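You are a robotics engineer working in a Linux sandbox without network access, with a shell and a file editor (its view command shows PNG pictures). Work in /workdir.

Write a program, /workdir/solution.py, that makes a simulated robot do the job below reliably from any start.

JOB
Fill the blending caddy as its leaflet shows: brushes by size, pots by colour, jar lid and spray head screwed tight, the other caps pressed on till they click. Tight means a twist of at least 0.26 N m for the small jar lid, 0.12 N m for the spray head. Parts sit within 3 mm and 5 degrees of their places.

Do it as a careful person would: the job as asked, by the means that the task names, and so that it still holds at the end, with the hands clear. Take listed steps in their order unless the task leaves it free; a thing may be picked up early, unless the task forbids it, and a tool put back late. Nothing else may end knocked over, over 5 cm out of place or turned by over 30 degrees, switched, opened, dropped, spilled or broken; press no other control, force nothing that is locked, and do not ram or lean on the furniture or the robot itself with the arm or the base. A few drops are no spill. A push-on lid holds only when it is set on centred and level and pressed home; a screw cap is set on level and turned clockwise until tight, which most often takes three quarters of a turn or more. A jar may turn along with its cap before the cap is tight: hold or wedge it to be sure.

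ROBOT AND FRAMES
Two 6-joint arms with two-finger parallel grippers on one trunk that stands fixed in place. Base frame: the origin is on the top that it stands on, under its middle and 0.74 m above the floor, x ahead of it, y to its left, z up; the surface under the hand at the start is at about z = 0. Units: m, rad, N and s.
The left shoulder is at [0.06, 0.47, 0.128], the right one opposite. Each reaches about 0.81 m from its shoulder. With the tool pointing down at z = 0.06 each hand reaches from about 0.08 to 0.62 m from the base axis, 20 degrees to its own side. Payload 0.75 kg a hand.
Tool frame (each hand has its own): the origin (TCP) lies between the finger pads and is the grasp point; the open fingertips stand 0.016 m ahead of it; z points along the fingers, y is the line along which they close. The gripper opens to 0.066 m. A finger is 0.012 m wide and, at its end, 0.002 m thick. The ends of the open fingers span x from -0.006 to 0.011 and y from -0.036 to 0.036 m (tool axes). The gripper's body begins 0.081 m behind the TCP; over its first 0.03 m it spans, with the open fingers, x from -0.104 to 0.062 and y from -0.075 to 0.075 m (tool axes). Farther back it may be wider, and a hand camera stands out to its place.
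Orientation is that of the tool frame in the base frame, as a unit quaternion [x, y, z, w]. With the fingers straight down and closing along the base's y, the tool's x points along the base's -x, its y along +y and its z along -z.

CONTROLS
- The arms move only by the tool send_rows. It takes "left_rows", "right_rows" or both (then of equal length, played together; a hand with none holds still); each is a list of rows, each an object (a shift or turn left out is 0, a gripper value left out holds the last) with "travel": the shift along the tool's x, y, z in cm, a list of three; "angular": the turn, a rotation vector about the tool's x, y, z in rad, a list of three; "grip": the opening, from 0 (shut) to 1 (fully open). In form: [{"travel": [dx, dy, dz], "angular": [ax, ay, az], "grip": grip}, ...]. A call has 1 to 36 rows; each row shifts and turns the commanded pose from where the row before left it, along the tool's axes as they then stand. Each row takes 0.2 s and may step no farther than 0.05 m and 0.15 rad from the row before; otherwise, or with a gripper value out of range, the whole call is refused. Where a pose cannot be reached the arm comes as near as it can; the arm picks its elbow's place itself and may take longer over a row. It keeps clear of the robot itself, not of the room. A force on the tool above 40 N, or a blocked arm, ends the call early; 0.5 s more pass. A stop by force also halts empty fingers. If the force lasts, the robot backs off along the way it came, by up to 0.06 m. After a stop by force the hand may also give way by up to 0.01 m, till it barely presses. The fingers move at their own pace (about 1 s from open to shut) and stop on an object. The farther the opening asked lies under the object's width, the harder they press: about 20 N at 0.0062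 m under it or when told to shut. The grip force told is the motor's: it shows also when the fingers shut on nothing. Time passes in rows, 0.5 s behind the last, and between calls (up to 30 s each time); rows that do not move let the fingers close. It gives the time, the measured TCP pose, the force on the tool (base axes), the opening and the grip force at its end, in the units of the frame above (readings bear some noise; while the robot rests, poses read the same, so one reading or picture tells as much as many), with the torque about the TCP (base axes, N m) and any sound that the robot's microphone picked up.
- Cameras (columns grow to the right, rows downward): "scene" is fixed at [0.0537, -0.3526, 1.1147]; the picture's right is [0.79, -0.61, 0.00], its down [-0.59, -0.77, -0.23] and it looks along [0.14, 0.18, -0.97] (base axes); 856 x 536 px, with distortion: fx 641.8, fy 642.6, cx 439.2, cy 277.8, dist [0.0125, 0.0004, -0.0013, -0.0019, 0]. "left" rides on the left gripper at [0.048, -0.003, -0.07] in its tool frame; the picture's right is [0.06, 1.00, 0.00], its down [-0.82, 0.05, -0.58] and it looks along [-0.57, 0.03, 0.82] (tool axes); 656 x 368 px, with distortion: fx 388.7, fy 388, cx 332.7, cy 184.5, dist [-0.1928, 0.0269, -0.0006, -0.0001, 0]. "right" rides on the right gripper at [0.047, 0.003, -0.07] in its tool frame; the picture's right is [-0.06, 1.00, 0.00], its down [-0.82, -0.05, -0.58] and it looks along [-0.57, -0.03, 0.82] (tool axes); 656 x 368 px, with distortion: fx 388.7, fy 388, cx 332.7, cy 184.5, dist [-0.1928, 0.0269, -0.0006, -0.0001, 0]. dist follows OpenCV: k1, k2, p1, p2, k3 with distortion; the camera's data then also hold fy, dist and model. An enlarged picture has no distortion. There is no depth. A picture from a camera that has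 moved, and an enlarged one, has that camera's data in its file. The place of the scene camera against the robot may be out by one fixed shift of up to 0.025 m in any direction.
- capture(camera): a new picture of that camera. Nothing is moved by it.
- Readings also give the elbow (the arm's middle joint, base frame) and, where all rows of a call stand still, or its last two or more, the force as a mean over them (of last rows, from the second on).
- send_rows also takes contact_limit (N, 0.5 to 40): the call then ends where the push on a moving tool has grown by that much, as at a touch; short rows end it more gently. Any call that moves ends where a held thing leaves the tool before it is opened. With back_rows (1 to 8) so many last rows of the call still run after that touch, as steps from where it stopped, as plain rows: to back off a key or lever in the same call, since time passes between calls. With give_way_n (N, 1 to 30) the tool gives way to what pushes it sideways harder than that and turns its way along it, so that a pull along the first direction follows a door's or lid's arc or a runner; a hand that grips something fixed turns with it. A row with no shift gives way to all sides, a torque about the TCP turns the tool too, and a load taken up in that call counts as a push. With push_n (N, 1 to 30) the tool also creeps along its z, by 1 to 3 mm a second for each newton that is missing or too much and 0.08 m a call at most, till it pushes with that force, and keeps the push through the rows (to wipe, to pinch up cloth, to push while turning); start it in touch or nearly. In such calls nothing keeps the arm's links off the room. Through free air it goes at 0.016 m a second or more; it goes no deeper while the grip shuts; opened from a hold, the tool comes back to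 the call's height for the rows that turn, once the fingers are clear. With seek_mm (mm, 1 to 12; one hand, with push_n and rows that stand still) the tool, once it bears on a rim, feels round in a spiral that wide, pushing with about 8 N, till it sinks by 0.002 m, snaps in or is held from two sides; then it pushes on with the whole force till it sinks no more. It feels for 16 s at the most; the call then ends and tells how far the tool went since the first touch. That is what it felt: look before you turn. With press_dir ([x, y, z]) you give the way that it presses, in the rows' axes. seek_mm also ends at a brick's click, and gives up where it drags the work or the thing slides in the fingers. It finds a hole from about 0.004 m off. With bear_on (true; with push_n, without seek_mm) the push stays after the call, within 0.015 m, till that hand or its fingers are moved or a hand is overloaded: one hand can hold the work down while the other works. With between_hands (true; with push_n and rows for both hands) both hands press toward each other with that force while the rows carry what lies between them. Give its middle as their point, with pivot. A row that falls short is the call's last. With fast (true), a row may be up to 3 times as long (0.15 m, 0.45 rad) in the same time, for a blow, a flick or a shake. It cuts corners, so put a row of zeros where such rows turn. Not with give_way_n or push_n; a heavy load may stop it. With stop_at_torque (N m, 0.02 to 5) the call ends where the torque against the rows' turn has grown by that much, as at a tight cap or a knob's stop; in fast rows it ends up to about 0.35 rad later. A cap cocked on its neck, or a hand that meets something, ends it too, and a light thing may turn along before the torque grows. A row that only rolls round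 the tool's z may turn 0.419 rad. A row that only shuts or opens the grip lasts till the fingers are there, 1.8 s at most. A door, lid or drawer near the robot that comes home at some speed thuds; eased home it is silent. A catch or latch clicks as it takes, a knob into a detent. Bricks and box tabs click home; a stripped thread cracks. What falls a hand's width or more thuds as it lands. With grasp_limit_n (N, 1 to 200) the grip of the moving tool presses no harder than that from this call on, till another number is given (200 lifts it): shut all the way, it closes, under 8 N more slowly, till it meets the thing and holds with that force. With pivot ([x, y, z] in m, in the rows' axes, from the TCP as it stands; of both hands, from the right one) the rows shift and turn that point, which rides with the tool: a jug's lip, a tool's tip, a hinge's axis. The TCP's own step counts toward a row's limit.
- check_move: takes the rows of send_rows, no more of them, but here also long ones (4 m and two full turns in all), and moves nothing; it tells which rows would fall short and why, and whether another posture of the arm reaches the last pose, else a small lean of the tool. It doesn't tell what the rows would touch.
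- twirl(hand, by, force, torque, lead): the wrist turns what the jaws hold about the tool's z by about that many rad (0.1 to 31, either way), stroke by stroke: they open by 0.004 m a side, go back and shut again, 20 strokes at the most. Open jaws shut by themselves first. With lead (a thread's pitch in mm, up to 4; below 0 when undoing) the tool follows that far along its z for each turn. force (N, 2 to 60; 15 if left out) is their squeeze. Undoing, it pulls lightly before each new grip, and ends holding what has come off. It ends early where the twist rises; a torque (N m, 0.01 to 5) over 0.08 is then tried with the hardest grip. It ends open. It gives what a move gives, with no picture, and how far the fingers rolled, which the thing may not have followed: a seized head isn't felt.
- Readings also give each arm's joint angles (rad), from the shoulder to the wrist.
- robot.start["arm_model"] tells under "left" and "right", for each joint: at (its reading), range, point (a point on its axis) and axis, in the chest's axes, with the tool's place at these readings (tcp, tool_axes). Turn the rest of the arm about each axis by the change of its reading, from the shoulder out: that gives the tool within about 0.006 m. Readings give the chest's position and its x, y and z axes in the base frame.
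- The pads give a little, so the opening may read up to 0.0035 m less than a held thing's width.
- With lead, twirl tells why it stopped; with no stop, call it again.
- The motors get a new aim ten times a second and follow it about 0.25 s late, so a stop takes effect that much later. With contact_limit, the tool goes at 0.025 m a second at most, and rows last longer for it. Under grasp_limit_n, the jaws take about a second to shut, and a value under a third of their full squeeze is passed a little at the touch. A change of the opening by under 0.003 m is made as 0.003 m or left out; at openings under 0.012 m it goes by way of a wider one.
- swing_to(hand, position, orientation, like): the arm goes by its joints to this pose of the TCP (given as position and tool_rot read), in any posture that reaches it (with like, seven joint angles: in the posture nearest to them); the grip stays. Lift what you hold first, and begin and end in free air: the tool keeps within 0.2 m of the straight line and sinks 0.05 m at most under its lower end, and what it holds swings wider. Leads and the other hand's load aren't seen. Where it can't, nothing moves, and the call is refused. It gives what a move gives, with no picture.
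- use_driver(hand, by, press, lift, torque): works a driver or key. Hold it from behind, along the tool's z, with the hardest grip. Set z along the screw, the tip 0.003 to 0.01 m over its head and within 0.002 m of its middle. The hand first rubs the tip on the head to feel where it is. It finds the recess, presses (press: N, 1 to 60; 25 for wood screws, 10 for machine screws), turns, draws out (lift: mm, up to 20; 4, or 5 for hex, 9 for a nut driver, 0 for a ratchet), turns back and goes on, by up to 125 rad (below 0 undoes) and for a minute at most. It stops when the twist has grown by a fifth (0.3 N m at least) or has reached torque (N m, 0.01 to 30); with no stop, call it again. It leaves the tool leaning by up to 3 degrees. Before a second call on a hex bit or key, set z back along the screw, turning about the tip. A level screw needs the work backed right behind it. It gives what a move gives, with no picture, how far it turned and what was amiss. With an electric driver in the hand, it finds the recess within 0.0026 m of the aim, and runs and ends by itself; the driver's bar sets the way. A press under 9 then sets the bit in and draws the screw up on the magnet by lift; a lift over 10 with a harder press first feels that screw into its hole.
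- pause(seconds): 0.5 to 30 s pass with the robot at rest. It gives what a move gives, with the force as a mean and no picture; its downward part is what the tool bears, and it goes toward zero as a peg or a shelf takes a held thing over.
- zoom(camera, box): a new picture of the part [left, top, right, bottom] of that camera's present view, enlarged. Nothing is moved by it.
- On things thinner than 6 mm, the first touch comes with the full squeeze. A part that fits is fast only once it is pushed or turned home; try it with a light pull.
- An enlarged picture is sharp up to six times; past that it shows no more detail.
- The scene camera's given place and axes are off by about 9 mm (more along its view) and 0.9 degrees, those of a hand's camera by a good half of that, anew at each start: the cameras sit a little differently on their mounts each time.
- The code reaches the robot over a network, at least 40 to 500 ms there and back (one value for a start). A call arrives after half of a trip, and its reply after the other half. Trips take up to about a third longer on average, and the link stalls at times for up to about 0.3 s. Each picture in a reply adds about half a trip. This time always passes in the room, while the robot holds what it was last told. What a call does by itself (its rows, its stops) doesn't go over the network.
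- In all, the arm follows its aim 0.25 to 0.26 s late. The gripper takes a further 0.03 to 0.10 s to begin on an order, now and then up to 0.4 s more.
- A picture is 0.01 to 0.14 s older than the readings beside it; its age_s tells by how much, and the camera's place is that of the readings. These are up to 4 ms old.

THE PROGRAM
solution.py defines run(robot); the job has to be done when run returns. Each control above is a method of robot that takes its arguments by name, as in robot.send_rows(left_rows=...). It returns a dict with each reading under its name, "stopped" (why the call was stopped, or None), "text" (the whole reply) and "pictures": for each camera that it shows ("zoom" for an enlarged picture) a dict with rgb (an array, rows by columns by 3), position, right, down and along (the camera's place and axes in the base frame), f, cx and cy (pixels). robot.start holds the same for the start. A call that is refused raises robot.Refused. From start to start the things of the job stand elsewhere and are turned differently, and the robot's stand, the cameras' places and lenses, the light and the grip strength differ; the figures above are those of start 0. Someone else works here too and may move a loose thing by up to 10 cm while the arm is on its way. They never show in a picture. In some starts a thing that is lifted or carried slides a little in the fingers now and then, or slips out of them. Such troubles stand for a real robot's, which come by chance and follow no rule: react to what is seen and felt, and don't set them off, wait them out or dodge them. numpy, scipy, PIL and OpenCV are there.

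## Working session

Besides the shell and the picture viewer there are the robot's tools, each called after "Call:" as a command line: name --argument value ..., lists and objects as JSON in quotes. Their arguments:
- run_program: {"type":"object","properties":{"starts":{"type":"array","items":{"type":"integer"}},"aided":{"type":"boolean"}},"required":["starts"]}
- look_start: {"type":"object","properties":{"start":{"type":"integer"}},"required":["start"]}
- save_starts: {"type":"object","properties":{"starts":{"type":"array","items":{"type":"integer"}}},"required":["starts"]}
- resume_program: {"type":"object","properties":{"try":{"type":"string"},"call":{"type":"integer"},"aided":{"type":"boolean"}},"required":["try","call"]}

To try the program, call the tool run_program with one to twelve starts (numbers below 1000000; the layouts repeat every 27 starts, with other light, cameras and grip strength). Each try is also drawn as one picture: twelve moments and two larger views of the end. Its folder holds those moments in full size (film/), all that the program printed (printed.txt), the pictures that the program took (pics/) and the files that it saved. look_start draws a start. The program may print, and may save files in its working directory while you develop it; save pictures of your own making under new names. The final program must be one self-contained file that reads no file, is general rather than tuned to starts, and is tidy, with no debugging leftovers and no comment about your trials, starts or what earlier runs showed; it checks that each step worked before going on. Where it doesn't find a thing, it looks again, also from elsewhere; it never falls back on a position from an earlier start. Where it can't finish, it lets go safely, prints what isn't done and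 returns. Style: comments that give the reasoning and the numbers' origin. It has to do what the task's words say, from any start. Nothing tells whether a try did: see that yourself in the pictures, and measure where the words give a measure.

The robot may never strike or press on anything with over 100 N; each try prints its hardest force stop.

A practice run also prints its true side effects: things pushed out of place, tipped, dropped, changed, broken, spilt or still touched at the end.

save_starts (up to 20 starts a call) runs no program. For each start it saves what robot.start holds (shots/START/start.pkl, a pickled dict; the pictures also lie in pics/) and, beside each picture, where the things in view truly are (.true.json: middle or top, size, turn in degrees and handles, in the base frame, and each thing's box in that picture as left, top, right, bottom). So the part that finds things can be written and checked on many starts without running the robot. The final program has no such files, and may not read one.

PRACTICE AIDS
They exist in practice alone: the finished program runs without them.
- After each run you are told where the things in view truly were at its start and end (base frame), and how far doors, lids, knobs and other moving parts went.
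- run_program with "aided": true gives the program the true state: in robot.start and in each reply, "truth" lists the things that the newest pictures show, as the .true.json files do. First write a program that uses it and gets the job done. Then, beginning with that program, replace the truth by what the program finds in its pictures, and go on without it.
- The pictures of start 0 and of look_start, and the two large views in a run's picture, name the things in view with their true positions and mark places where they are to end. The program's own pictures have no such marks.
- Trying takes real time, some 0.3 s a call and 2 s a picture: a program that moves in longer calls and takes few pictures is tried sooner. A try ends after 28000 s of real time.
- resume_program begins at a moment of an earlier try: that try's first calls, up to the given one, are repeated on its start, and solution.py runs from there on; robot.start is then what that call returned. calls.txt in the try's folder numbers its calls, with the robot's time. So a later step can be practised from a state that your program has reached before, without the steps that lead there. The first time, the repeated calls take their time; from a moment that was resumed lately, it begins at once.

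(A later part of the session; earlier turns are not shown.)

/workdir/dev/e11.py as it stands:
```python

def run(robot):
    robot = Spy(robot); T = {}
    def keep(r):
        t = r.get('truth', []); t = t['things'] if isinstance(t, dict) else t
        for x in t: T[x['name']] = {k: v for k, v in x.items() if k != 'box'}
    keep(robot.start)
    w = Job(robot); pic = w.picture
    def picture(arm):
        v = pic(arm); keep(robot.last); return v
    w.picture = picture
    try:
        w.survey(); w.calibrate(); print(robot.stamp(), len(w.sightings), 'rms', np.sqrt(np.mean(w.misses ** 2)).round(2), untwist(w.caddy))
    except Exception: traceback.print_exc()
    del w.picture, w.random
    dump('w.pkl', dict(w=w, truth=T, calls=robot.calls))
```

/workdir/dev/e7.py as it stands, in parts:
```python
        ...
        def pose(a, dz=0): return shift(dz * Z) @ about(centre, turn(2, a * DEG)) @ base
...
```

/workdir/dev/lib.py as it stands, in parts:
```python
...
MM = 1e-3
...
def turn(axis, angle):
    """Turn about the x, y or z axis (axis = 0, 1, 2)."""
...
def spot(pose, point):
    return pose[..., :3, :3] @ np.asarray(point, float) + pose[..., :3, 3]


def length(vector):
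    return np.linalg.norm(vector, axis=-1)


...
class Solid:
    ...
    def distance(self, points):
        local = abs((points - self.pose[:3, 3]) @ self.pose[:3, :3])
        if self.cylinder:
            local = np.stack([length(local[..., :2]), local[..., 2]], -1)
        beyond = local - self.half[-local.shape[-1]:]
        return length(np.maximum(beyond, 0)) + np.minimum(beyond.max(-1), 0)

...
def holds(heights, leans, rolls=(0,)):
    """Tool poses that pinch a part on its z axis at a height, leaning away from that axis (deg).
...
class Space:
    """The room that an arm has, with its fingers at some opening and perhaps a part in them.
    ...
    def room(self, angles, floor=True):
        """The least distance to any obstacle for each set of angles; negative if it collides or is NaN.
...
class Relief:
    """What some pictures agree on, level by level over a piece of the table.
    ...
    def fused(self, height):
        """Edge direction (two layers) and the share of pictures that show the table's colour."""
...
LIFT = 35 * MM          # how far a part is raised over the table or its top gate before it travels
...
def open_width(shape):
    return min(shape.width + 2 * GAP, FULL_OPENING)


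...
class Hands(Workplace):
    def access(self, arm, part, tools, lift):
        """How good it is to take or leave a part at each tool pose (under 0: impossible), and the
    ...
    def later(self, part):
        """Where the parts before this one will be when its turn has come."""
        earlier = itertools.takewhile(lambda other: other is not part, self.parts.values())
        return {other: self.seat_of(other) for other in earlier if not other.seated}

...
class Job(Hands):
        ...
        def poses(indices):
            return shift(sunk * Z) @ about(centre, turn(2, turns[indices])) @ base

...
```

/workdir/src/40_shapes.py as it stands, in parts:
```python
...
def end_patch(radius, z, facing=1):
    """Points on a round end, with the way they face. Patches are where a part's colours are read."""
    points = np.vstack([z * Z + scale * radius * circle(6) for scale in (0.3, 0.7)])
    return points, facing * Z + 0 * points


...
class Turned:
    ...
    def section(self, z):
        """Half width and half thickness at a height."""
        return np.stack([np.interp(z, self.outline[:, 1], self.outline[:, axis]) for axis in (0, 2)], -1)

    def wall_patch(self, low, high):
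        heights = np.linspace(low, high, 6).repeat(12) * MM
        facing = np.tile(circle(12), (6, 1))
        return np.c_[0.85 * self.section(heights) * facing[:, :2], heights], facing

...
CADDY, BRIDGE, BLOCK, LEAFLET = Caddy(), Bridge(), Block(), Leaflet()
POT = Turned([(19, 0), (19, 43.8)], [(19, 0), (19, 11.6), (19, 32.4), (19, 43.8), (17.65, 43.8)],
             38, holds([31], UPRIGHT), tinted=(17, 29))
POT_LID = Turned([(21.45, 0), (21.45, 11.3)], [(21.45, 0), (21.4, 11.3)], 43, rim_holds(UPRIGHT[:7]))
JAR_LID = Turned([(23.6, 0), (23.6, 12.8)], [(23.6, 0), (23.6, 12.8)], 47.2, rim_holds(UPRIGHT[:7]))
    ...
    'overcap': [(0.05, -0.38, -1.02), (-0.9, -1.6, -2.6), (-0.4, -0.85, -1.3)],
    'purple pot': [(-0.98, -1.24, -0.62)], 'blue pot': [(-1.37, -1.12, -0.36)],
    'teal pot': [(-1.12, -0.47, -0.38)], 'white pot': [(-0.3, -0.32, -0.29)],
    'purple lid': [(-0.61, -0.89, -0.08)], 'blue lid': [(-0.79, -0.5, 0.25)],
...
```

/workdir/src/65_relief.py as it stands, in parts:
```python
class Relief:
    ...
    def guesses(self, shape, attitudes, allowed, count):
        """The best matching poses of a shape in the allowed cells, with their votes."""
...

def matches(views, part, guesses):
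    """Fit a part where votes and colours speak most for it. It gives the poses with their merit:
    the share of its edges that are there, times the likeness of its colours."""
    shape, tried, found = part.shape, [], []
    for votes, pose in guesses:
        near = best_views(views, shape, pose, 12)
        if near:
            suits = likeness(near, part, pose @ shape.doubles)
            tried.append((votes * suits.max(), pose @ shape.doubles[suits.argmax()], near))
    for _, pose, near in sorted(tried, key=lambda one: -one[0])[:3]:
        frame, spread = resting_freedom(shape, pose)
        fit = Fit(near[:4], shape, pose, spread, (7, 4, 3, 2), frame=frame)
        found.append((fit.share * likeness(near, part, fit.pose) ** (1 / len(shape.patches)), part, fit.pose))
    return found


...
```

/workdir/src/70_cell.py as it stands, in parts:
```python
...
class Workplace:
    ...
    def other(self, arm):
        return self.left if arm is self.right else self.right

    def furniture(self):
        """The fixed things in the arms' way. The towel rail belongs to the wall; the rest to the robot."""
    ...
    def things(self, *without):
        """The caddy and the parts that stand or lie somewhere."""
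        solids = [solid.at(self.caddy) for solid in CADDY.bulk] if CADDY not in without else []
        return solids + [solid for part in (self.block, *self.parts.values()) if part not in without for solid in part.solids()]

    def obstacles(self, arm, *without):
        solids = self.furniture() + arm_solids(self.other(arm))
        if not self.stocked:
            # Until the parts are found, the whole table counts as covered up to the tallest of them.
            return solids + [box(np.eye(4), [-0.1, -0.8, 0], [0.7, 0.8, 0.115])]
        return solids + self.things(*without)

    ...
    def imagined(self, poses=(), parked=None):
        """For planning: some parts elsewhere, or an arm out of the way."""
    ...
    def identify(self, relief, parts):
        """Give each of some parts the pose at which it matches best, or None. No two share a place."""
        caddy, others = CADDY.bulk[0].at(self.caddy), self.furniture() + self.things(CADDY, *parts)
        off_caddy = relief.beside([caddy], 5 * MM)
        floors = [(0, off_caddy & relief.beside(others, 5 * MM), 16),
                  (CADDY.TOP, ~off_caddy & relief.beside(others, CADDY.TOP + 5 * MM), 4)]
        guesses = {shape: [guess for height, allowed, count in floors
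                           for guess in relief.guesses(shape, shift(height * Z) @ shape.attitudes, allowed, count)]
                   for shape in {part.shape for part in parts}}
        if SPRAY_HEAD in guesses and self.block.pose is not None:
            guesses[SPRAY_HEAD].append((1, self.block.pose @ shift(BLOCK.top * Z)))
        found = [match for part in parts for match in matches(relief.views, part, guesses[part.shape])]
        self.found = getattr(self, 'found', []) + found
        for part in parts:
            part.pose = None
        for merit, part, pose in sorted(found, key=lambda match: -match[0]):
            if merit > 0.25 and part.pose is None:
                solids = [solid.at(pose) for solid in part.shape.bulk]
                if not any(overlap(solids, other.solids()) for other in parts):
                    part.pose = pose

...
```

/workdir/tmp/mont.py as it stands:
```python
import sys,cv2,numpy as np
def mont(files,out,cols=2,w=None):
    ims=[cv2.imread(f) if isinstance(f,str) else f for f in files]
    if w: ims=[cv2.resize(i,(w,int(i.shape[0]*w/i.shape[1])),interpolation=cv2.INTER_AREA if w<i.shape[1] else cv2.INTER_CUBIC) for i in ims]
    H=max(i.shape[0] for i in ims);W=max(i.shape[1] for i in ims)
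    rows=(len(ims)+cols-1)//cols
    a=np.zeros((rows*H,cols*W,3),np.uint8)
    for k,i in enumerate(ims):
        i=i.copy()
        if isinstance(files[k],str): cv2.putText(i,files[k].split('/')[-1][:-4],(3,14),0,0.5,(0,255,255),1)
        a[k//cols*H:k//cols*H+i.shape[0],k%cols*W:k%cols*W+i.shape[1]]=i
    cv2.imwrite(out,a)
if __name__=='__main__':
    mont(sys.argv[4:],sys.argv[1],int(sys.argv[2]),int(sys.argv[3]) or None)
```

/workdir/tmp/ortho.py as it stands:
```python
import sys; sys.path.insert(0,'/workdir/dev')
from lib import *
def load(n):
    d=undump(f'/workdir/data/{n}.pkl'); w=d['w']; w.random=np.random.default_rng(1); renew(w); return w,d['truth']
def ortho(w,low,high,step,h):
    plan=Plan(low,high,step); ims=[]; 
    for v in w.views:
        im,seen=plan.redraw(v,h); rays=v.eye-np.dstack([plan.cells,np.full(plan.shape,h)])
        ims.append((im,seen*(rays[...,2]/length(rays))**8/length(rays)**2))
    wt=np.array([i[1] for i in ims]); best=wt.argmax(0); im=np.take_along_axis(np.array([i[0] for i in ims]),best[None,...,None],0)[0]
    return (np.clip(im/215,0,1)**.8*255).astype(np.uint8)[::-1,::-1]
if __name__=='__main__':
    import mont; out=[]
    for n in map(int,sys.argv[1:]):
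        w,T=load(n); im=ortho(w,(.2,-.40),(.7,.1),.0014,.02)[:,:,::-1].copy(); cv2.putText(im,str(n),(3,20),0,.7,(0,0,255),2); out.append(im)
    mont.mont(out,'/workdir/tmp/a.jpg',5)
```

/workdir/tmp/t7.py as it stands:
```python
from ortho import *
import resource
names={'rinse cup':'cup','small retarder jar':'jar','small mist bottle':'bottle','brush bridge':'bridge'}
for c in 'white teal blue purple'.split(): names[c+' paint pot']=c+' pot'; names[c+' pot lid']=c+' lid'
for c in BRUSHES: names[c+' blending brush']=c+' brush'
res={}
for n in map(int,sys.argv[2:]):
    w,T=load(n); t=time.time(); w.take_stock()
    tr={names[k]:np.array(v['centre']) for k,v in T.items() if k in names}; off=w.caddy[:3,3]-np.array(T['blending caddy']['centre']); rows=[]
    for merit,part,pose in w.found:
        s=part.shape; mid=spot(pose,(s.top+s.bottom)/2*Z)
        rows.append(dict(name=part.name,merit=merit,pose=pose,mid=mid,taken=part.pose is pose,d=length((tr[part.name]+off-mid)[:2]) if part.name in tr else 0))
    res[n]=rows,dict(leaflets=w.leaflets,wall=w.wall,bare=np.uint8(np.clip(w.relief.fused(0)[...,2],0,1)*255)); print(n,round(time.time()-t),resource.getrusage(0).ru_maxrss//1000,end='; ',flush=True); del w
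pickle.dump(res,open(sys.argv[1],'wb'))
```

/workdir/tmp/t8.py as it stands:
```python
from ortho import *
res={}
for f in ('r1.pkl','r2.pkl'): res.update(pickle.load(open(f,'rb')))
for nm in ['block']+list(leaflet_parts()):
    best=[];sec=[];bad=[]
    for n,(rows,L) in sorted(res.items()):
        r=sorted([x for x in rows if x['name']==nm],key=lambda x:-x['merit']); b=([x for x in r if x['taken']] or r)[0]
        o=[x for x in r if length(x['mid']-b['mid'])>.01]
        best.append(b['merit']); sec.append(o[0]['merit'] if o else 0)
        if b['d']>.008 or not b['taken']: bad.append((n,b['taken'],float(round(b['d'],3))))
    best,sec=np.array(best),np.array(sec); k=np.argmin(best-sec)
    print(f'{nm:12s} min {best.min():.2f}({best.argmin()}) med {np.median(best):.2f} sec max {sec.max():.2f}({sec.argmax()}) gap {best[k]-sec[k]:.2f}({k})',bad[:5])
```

View /workdir/tmp/a.jpg

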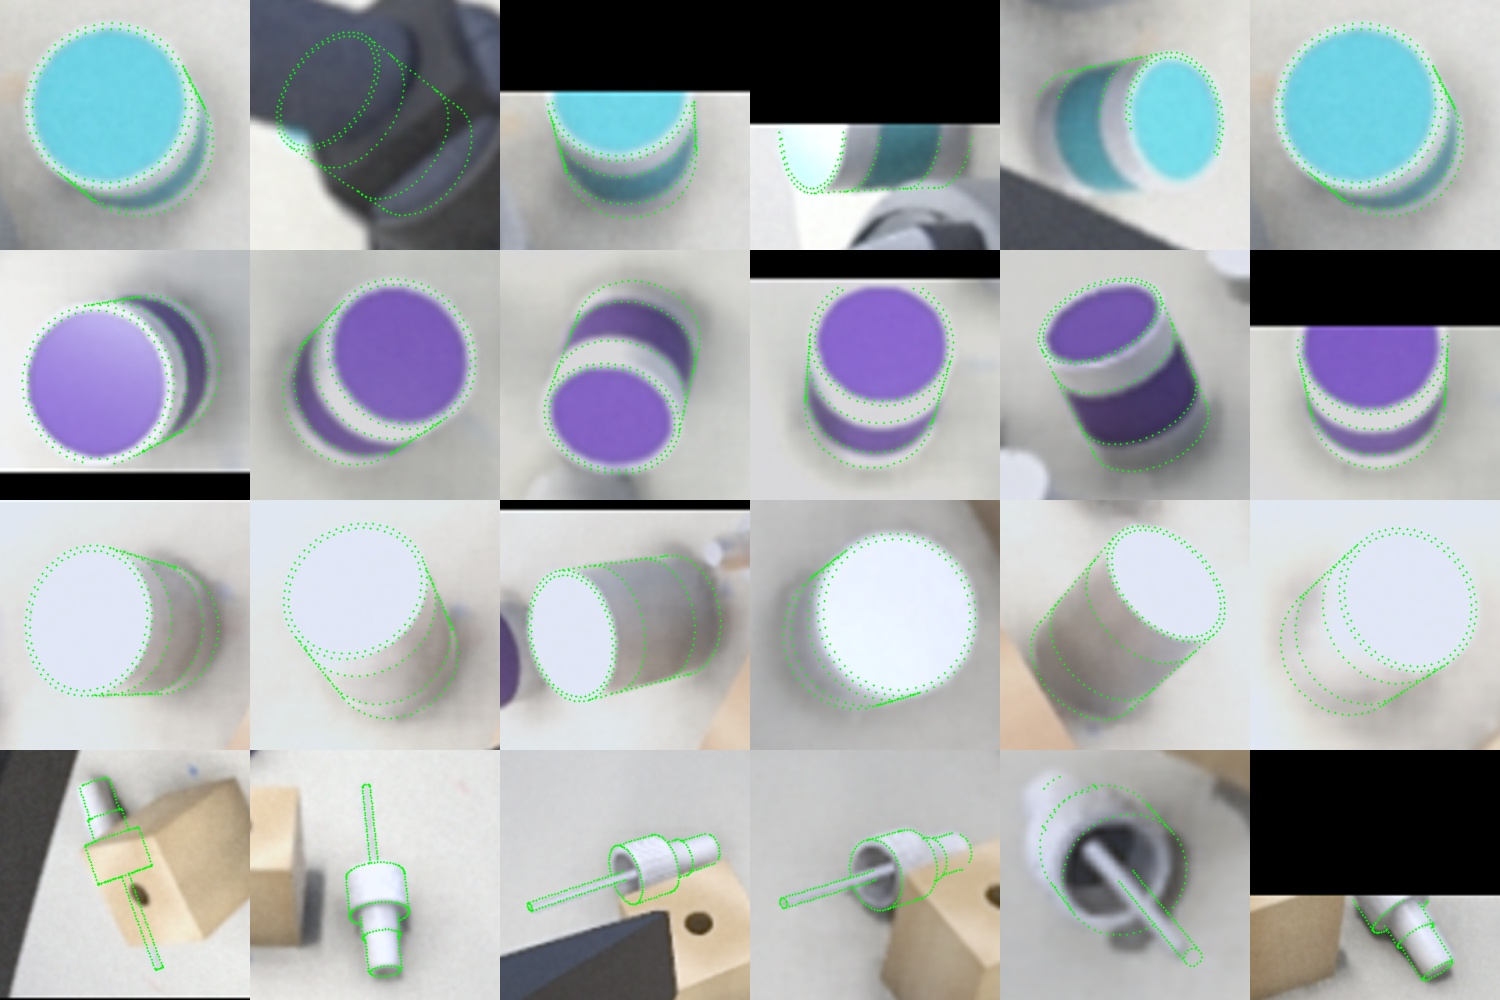

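```bash
cd /workdir; python3 - <<'E'
p='src/40_shapes.py'; s=open(p).read()
s=s.replace("np.c_[0.85 * self.section(heights) * facing[:, :2], heights]","np.c_[(self.section(heights) - 0.4 * MM) * facing[:, :2], heights]")
s=s.replace("tinted=(17, 29))\n","tinted=(16, 28))\nPOT.patches.append(end_patch(17 * MM, POT.top))\n")
s=s.replace("""    'purple pot': [(-0.98, -1.24, -0.62)], 'blue pot': [(-1.37, -1.12, -0.36)],
    'teal pot': [(-1.12, -0.47, -0.38)], 'white pot': [(-0.3, -0.32, -0.29)],""",
"""    'purple pot': [(-1.05, -1.35, -0.65), (-0.62, -1.01, -0.06)], 'blue pot': [(-1.5, -1.2, -0.38), (-1.12, -0.66, 0.21)],
    'teal pot': [(-1.2, -0.5, -0.4), (-0.73, 0.07, 0.18)], 'white pot': [(-0.3, -0.32, -0.29), (0.21, 0.25, 0.32)],""")
open(p,'w').write(s)
p='src/65_relief.py'; s=open(p).read()
s=s.replace("def matches(views, part, guesses):","def matches(views, part, guesses, blockers):").replace("(7, 4, 3, 2), frame=frame)\n        found","(7, 4, 3, 2), blockers=blockers, frame=frame)\n        found")
open(p,'w').write(s)
p='src/70_cell.py'; s=open(p).read()
s=s.replace("        found = [match for part in parts for match in matches(relief.views, part, guesses[part.shape])]",
"        blockers = [solid.corners for solid in self.things(CADDY, *parts)]\n        found = [match for part in parts for match in matches(relief.views, part, guesses[part.shape], blockers)]")
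open(p,'w').write(s)
E
python3 build.py dev/e11.py; cd tmp; sed -i 's/; del w$/; del w; import gc; gc.collect()/' t7.py; export OMP_NUM_THREADS=1; (python3 t7.py r1.pkl $(seq 0 13) &  python3 t7.py r2.pkl $(seq 14 26); wait) | tail -c 100; echo; python3 t8.py
```

```text
; 9 21 360; 23 22 375; 10 20 363; 24 20 376; 11 19 367; 25 19 376; 12 20 397; 26 19 376; 13 18 397; 
block        min 0.45(26) med 0.68 sec max 0.20(1) gap 0.27(26) []
bridge       min 0.53(15) med 0.63 sec max 0.45(0) gap 0.19(10) []
black brush  min 0.44(4) med 0.55 sec max 0.21(23) gap 0.29(23) []
red brush    min 0.55(4) med 0.60 sec max 0.21(22) gap 0.36(4) []
blue brush   min 0.56(4) med 0.63 sec max 0.30(12) gap 0.32(18) []
green brush  min 0.56(8) med 0.61 sec max 0.38(20) gap 0.23(20) []
white brush  min 0.60(13) med 0.71 sec max 0.49(3) gap 0.23(23) []
cup          min 0.37(5) med 0.47 sec max 0.16(2) gap 0.26(2) []
jar          min 0.38(0) med 0.49 sec max 0.20(13) gap 0.23(1) []
bottle       min 0.56(0) med 0.65 sec max 0.20(25) gap 0.37(25) []
jar lid      min 0.52(3) med 0.65 sec max 0.16(7) gap 0.38(3) []
spray head   min 0.34(4) med 0.55 sec max 0.23(9) gap 0.15(4) []
overcap      min 0.44(20) med 0.59 sec max 0.28(2) gap 0.27(20) []
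purple pot   min 0.45(5) med 0.56 sec max 0.18(7) gap 0.30(5) []
blue pot     min 0.47(16) med 0.59 sec max 0.23(25) gap 0.29(16) []
teal pot     min 0.31(12) med 0.62 sec max 0.24(26) gap 0.17(12) []
white pot    min 0.37(20) med 0.49 sec max 0.31(2) gap 0.14(2) []
purple lid   min 0.60(6) med 0.81 sec max 0.31(15) gap 0.40(6) []
blue lid     min 0.67(11) med 0.79 sec max 0.30(3) gap 0.40(11) []
teal lid     min 0.64(0) med 0.81 sec max 0.34(25) gap 0.36(2) []
white lid    min 0.44(0) med 0.79 sec max 0.46(24) gap 0.13(0) []
```

```bash
cd /workdir
cat >> tmp/t9.py <<'E'
E
python3 - <<'E'
p='/workdir/tmp/ortho.py'; s=open(p).read()
s=s.replace("def ortho(",'''def stocked(n):
    w,T=load(n); res={}
    for f in ('r1.pkl','r2.pkl'): res.update(pickle.load(open('/workdir/tmp/'+f,'rb')))
    rows,d=res[n]; w.leaflets,w.wall,w.stocked=d['leaflets'],d['wall'],True; w.bare=d['bare']/255.
    for r in rows:
        if r['taken']: (w.block if r['name']=='block' else w.parts[r['name']]).pose=r['pose']
    return w
def ortho(''',1)
open(p,'w').write(s)
E
cd tmp; cat > t12.py <<'E'
from ortho import *
def take_room(w,part):
    best=[]
    for arm in w.arms:
        with w.imagined(parked=w.other(arm)):
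            grips=turn(2,part.shape.spins)@part.shape.holds[:,None]; m,ang=w.access(arm,part,part.pose@grips,LIFT)
            ok=m>0
            best.append(Space(arm,w.obstacles(arm,part),open_width(part.shape)).room(ang[ok],floor=False).min(-1).max() if ok.any() else -.001)
    return max(best)*1e3
for n in map(int,sys.argv[1:]):
    w=stocked(n); t=time.time(); out=[]
    for part in w.parts.values():
        with w.imagined(w.later(part)): late=take_room(w,part)
        if late<6: out.append(f'{part.name} {take_room(w,part):.0f}>{late:.0f}')
    print(n,f'{time.time()-t:.0f}s',', '.join(out),flush=True)
E
export OMP_NUM_THREADS=1; (python3 t12.py $(seq 0 13) > o1.txt 2>&1 &  python3 t12.py $(seq 14 26) > o2.txt 2>&1; wait); cat o1.txt o2.txt
```

```text
0 8s bridge 4>4, blue brush -1>-1, spray head 8>-1, overcap 13>-1
1 7s bridge 3>3, spray head -1>-1, overcap 21>-1
2 5s bridge 3>3, spray head -1>-1, overcap 21>-1
3 8s spray head 22>-1, overcap 5>-1
4 6s bridge 2>2, blue brush -1>-1, spray head -1>-1, overcap 30>-1
5 5s bridge -1>-1, spray head -1>-1, overcap 17>-1
6 8s bridge 6>6, blue brush -1>-1, bottle 30>-1, spray head 6>6, overcap 21>-1
7 7s bridge -1>-1, blue brush -1>5, spray head 11>-1, overcap -1>-1
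8 8s bridge -1>-1, blue brush -1>-1, cup 16>-1, jar lid 15>-1, spray head -1>-1, overcap 12>-1
9 9s blue brush -1>2, spray head 5>5
10 7s bridge 3>3, blue brush -1>-1, cup 30>-1, spray head -1>-1, overcap 12>-1
11 6s bridge -1>-1, blue brush -1>-1, spray head -1>-1, overcap 23>-1
12 8s spray head 1>1
13 7s blue brush -1>-1, spray head -1>-1, overcap -1>-1
14 7s blue brush -1>5, spray head -1>-1, overcap 15>1
15 6s bridge -1>-1, spray head 5>-1, overcap 26>-1
16 6s blue brush -1>1, cup 25>-1, spray head 5>5, overcap 25>-1
17 6s bridge -1>-1, overcap 7>-1
18 7s blue brush -1>-1, spray head -1>-1, overcap 2>-1
19 8s bridge 3>3, blue brush -1>-1, spray head -1>-1, overcap 28>-1
20 6s bridge 3>3, blue brush -1>-1, jar lid -1>-1, spray head -1>-1, overcap -1>-1
21 6s blue brush -1>3, spray head 5>-1, overcap 8>-1
22 5s bridge 4>4, blue brush -1>-1, cup 26>-1, spray head -1>-1, overcap 25>-1
23 7s blue brush -1>-1, spray head -1>-1, overcap 14>-1
24 6s blue brush -1>-1, spray head -1>-1
25 4s blue brush -1>5, spray head -1>-1, overcap 30>-1
26 9s blue brush -1>-1, spray head 6>6
```

```bash
cd /workdir/tmp; cat > t13.py <<'E'
from ortho import *
import mont
out=[]
for n in range(27):
    w=stocked(n); low,high,st=np.array([.28,-.36]),np.array([.62,.04]),.001
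    c=spot(w.parts['spray head'].pose,0*Z)[:2]; low,high=c-[.13,.15],c+[.13,.15]
    im=ortho(w,low,high,st,.02)[:,:,::-1].copy()
    for s in w.things()+w.furniture()[-2:]:
        pts=s.corners if s.low[2]>-.001 or s.high[2]<.2 else s.corners[s.corners[:,2]<.3]
        p=((high-pts[:,:2])/st)[:,::-1]; cv2.polylines(im,[cv2.convexHull(np.int32(p*8))],True,(0,160,0),1,cv2.LINE_AA,3)
    cv2.putText(im,f'{n} {c.round(2)}',(3,16),0,.5,(0,0,255),2); out.append(im)
mont.mont(out,'a.jpg',7)
E
OMP_NUM_THREADS=1 python3 t13.py
```

```text
(no output)
```

View /workdir/tmp/a.jpg

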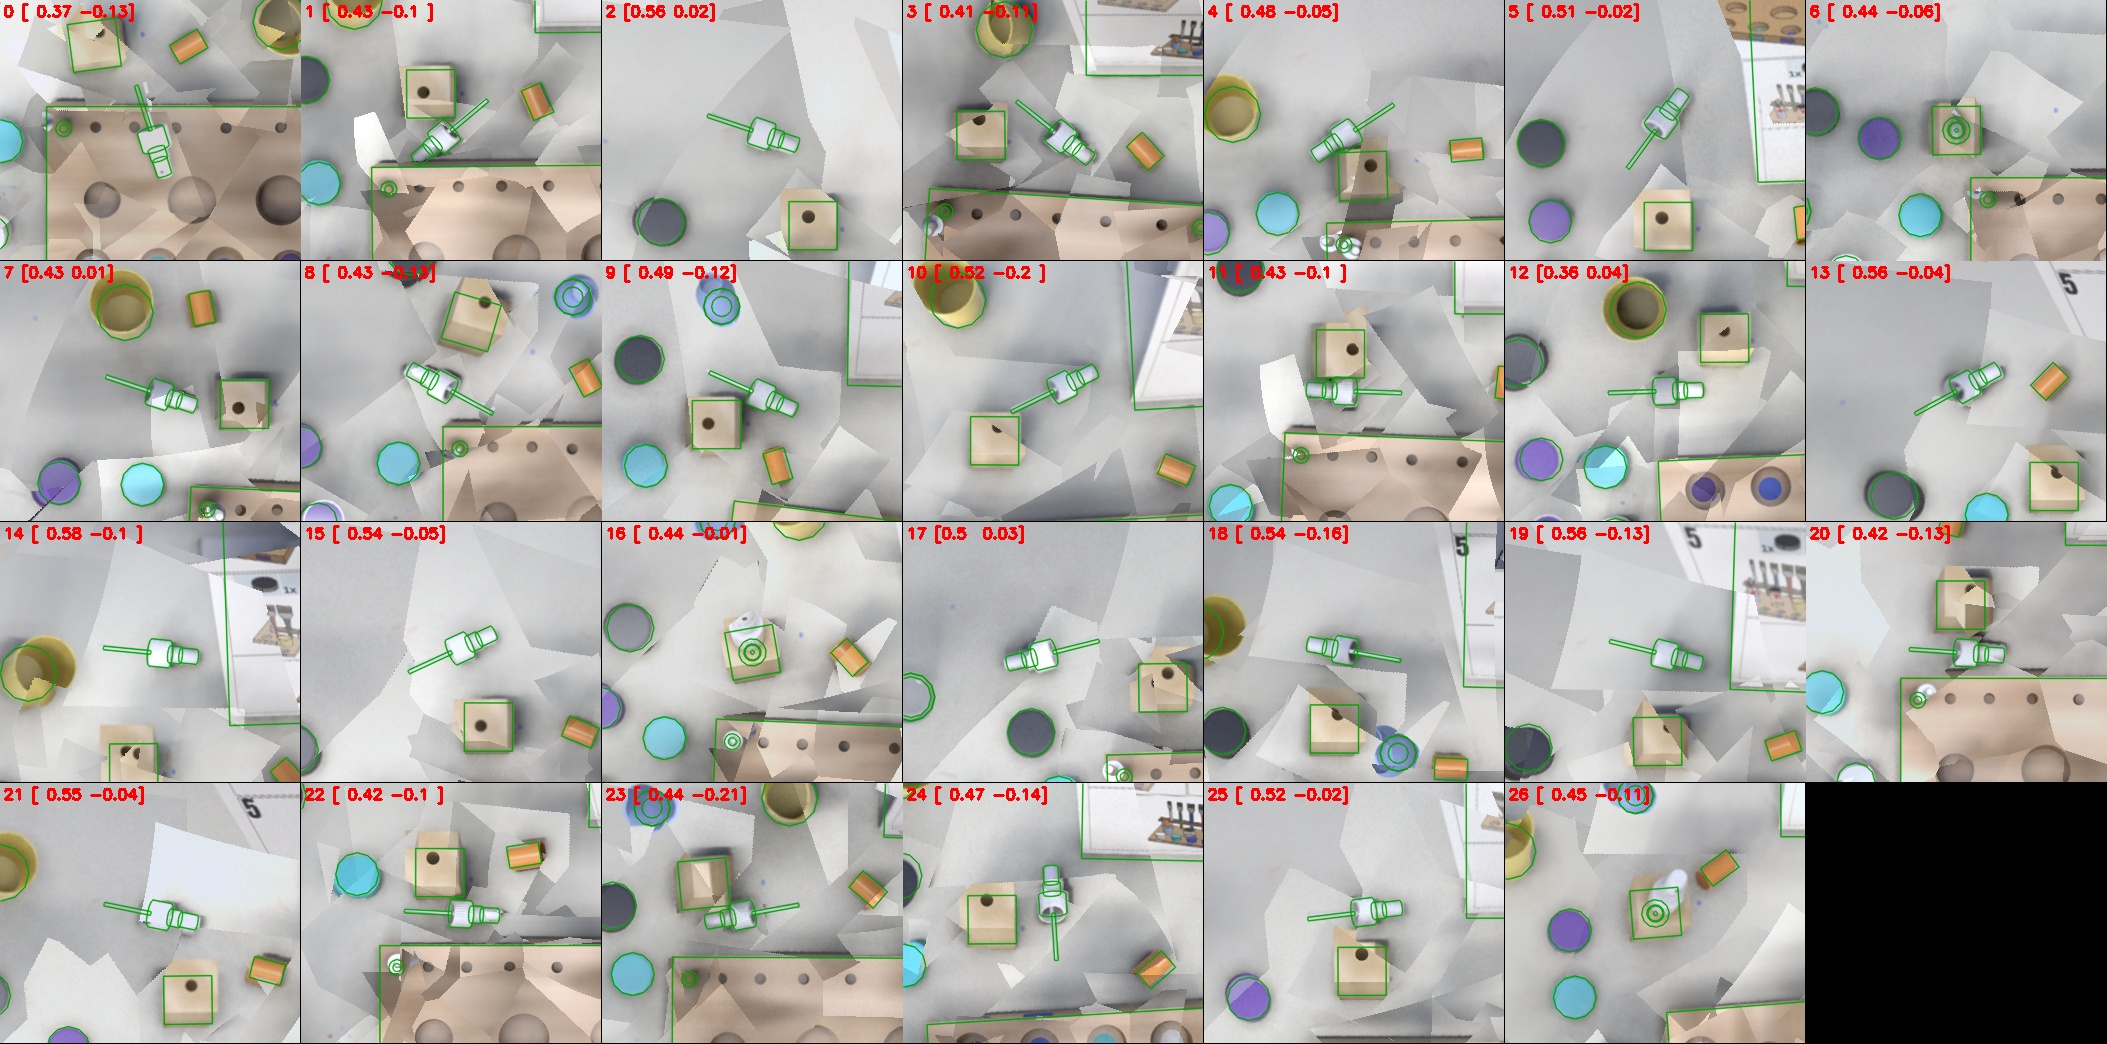

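```bash
cd /workdir/tmp; cat > t13.py <<'E'
from ortho import *
import mont
out=[]
for n in (0,5,7,8,11,15,17,20,24,26):
    w=stocked(n); st=.001
    c=spot(w.parts['bridge'].pose,0*Z)[:2]; low,high=c-[.22,.31],c+[.2,.08]
    im=ortho(w,low,high,st,.01)[:,:,::-1].copy()
    for s in w.things()+w.furniture()[-2:]+w.furniture()[:1]+w.furniture()[-4:-2]:
        pts=s.corners if s.low[2]>-.001 or s.high[2]<.2 else s.corners[s.corners[:,2]<.3]
        p=((high-pts[:,:2])/st)[:,::-1]; cv2.polylines(im,[cv2.convexHull(np.int32(p*8))],True,(0,160,0),1,cv2.LINE_AA,3)
    cv2.putText(im,f'{n} {c.round(2)} {w.wall:.3f}',(3,16),0,.5,(0,0,255),2); out.append(im)
mont.mont(out,'a.jpg',5)
E
OMP_NUM_THREADS=1 python3 t13.py
```

```text
(no output)
```

View /workdir/tmp/a.jpg

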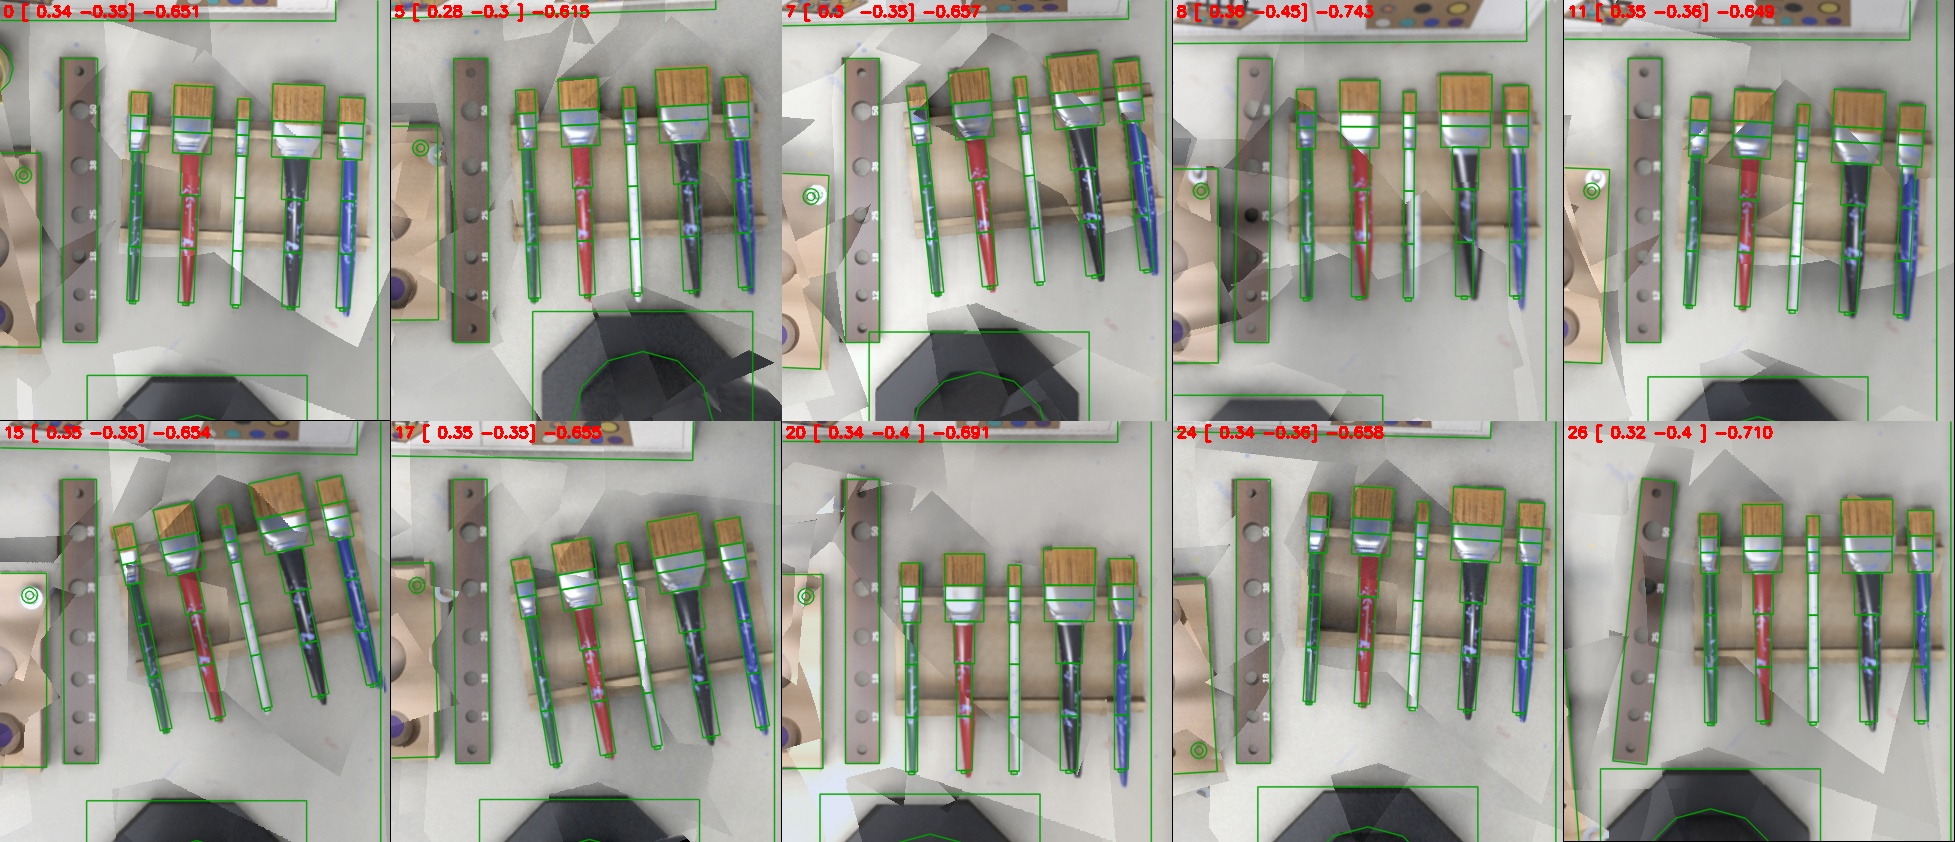

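```bash
cd /workdir/tmp; cat > t13.py <<'E'
from ortho import *
import mont
out=[]
for n in (0,8,12,13,20,23):
    w=stocked(n); R=Relief(w.views,(0,-.56),(.6,.3))
    bare=R.fused(0)[...,2]; edge=np.max([length(R.fused(h)[...,:2]) for h in (0,.006,.012)],0)
    cells=np.dstack([R.plan.cells,np.full(R.plan.shape,.005)]); known=np.min([s.distance(cells) for s in w.things()],0)<.012
    dark=cv2.morphologyEx(np.uint8((bare<.4)&~known),cv2.MORPH_OPEN,np.ones((4,4),np.uint8))
    e=np.uint8((edge>.3)&~known); cnt,lab,st,_=cv2.connectedComponentsWithStats(e); e=(st[:,2:4].max(1)>7)[lab]&(e>0)
    im=ortho(w,(0,-.56),(.6,.3),.0025,.01)[::-1,::-1][:dark.shape[0],:dark.shape[1]].copy(); im[dark>0]=im[dark>0]//2+np.uint8([127,0,0]); im[e]=(255,0,255)
    out.append(cv2.resize(im[::-1,::-1,::-1],None,fx=1.8,fy=1.8))
mont.mont(out,'a.jpg',3)
E
OMP_NUM_THREADS=1 python3 t13.py
```

```text
(no output)
```

View /workdir/tmp/a.jpg

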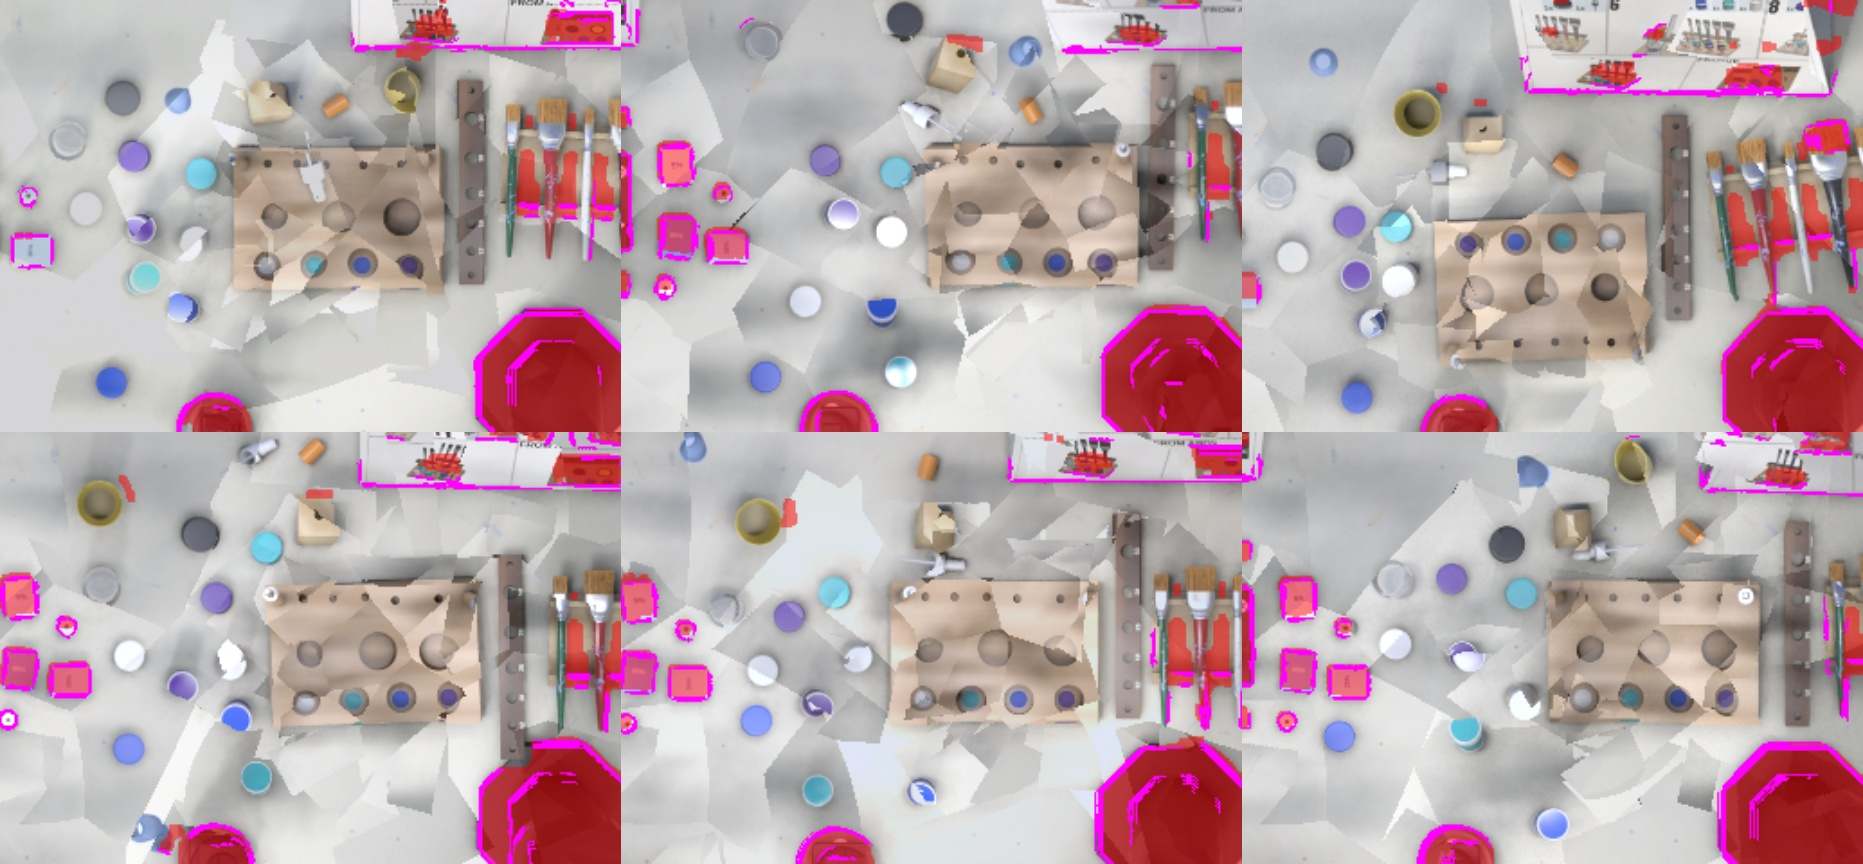

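```bash
cd /workdir; grep -h -i -o ".\{0,60\}\(heard\|snap\|click\).\{0,100\}" runs/04[01]*/printed.txt | sort | uniq -c | sort -rn | cut -c1-260 | head -8; grep -h "stopped" runs/*/printed.txt | cut -c1-220 | sort | uniq -c | sort -rn | head -8; python3 - <<'E'
import pickle
d=pickle.load(open('/workdir/shots/0/start.pkl','rb')); print(d.keys())
E
```

```text
      3 CLICK False
      1  went since the first touch: [-0.0017, -0.0011, -0.0111]', 'heard: snap']
      1  tool went since the first touch: [0.0, 0.0003, -0.0009]', 'heard: snap']
      2 dict_keys(['stopped', 'text', 'time', 'left_position', 'left_tool_rot', 'left_ft_force', 'left_moment', 'left_gripper_width', 'left_finger_force', 'left_joint angles', 'left_elbow', 'right_position', 'right_tool_rot', 'r
      1 the left arm was stopped: stopped in row 2 (left hand): the held thing left the tool; the commanded pose is now the measured one
      1 the left arm was stopped: stopped in row 1 (left hand): the held thing left the tool; the commanded pose is now the measured one
      1 seek 1139.5 stopped in row 2 (right hand): it sank and bears again, or is held from two sides; the commanded pose is now the measured one ['the right tool went since the first touch: [-0.0027, -0.004, -0.0094]', 'stopped
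      1 dict_keys(['stopped', 'text', 'taken'])
      1 dict_keys(['stopped', 'text', '1.99 times; it has an f, cx and cy of its own', 'truth', 'pictures']) {'position': array([-0.0835, -0.2995,  1.0687]), 'right': array([ 0.3232, -0.9463,  0.    ]), 'down': array([-0.8693, -
      1 0.5014395713806152 dict_keys(['stopped', 'text', 'taken', 'pictures']) taken
      1 0.491241455078125 dict_keys(['stopped', 'text', '0.75 times; it has an f, cx and cy of its own', 'pictures']) 0.75 times; it has an f, cx and cy of its own (373, 656, 3)
dict_keys(['stopped', 'text', 'time', 'left_position', 'left_tool_rot', 'left_ft_force', 'left_moment', 'left_gripper_width', 'left_finger_force', 'left_joint angles', 'left_elbow', 'right_position', 'right_tool_rot', 'right_ft_force', 'right_moment', 'right_gripper_width', 'right_finger_force', 'right_joint angles', 'right_elbow', 'chest position', 'chest axes', 'pictures', 'arm_model'])
```

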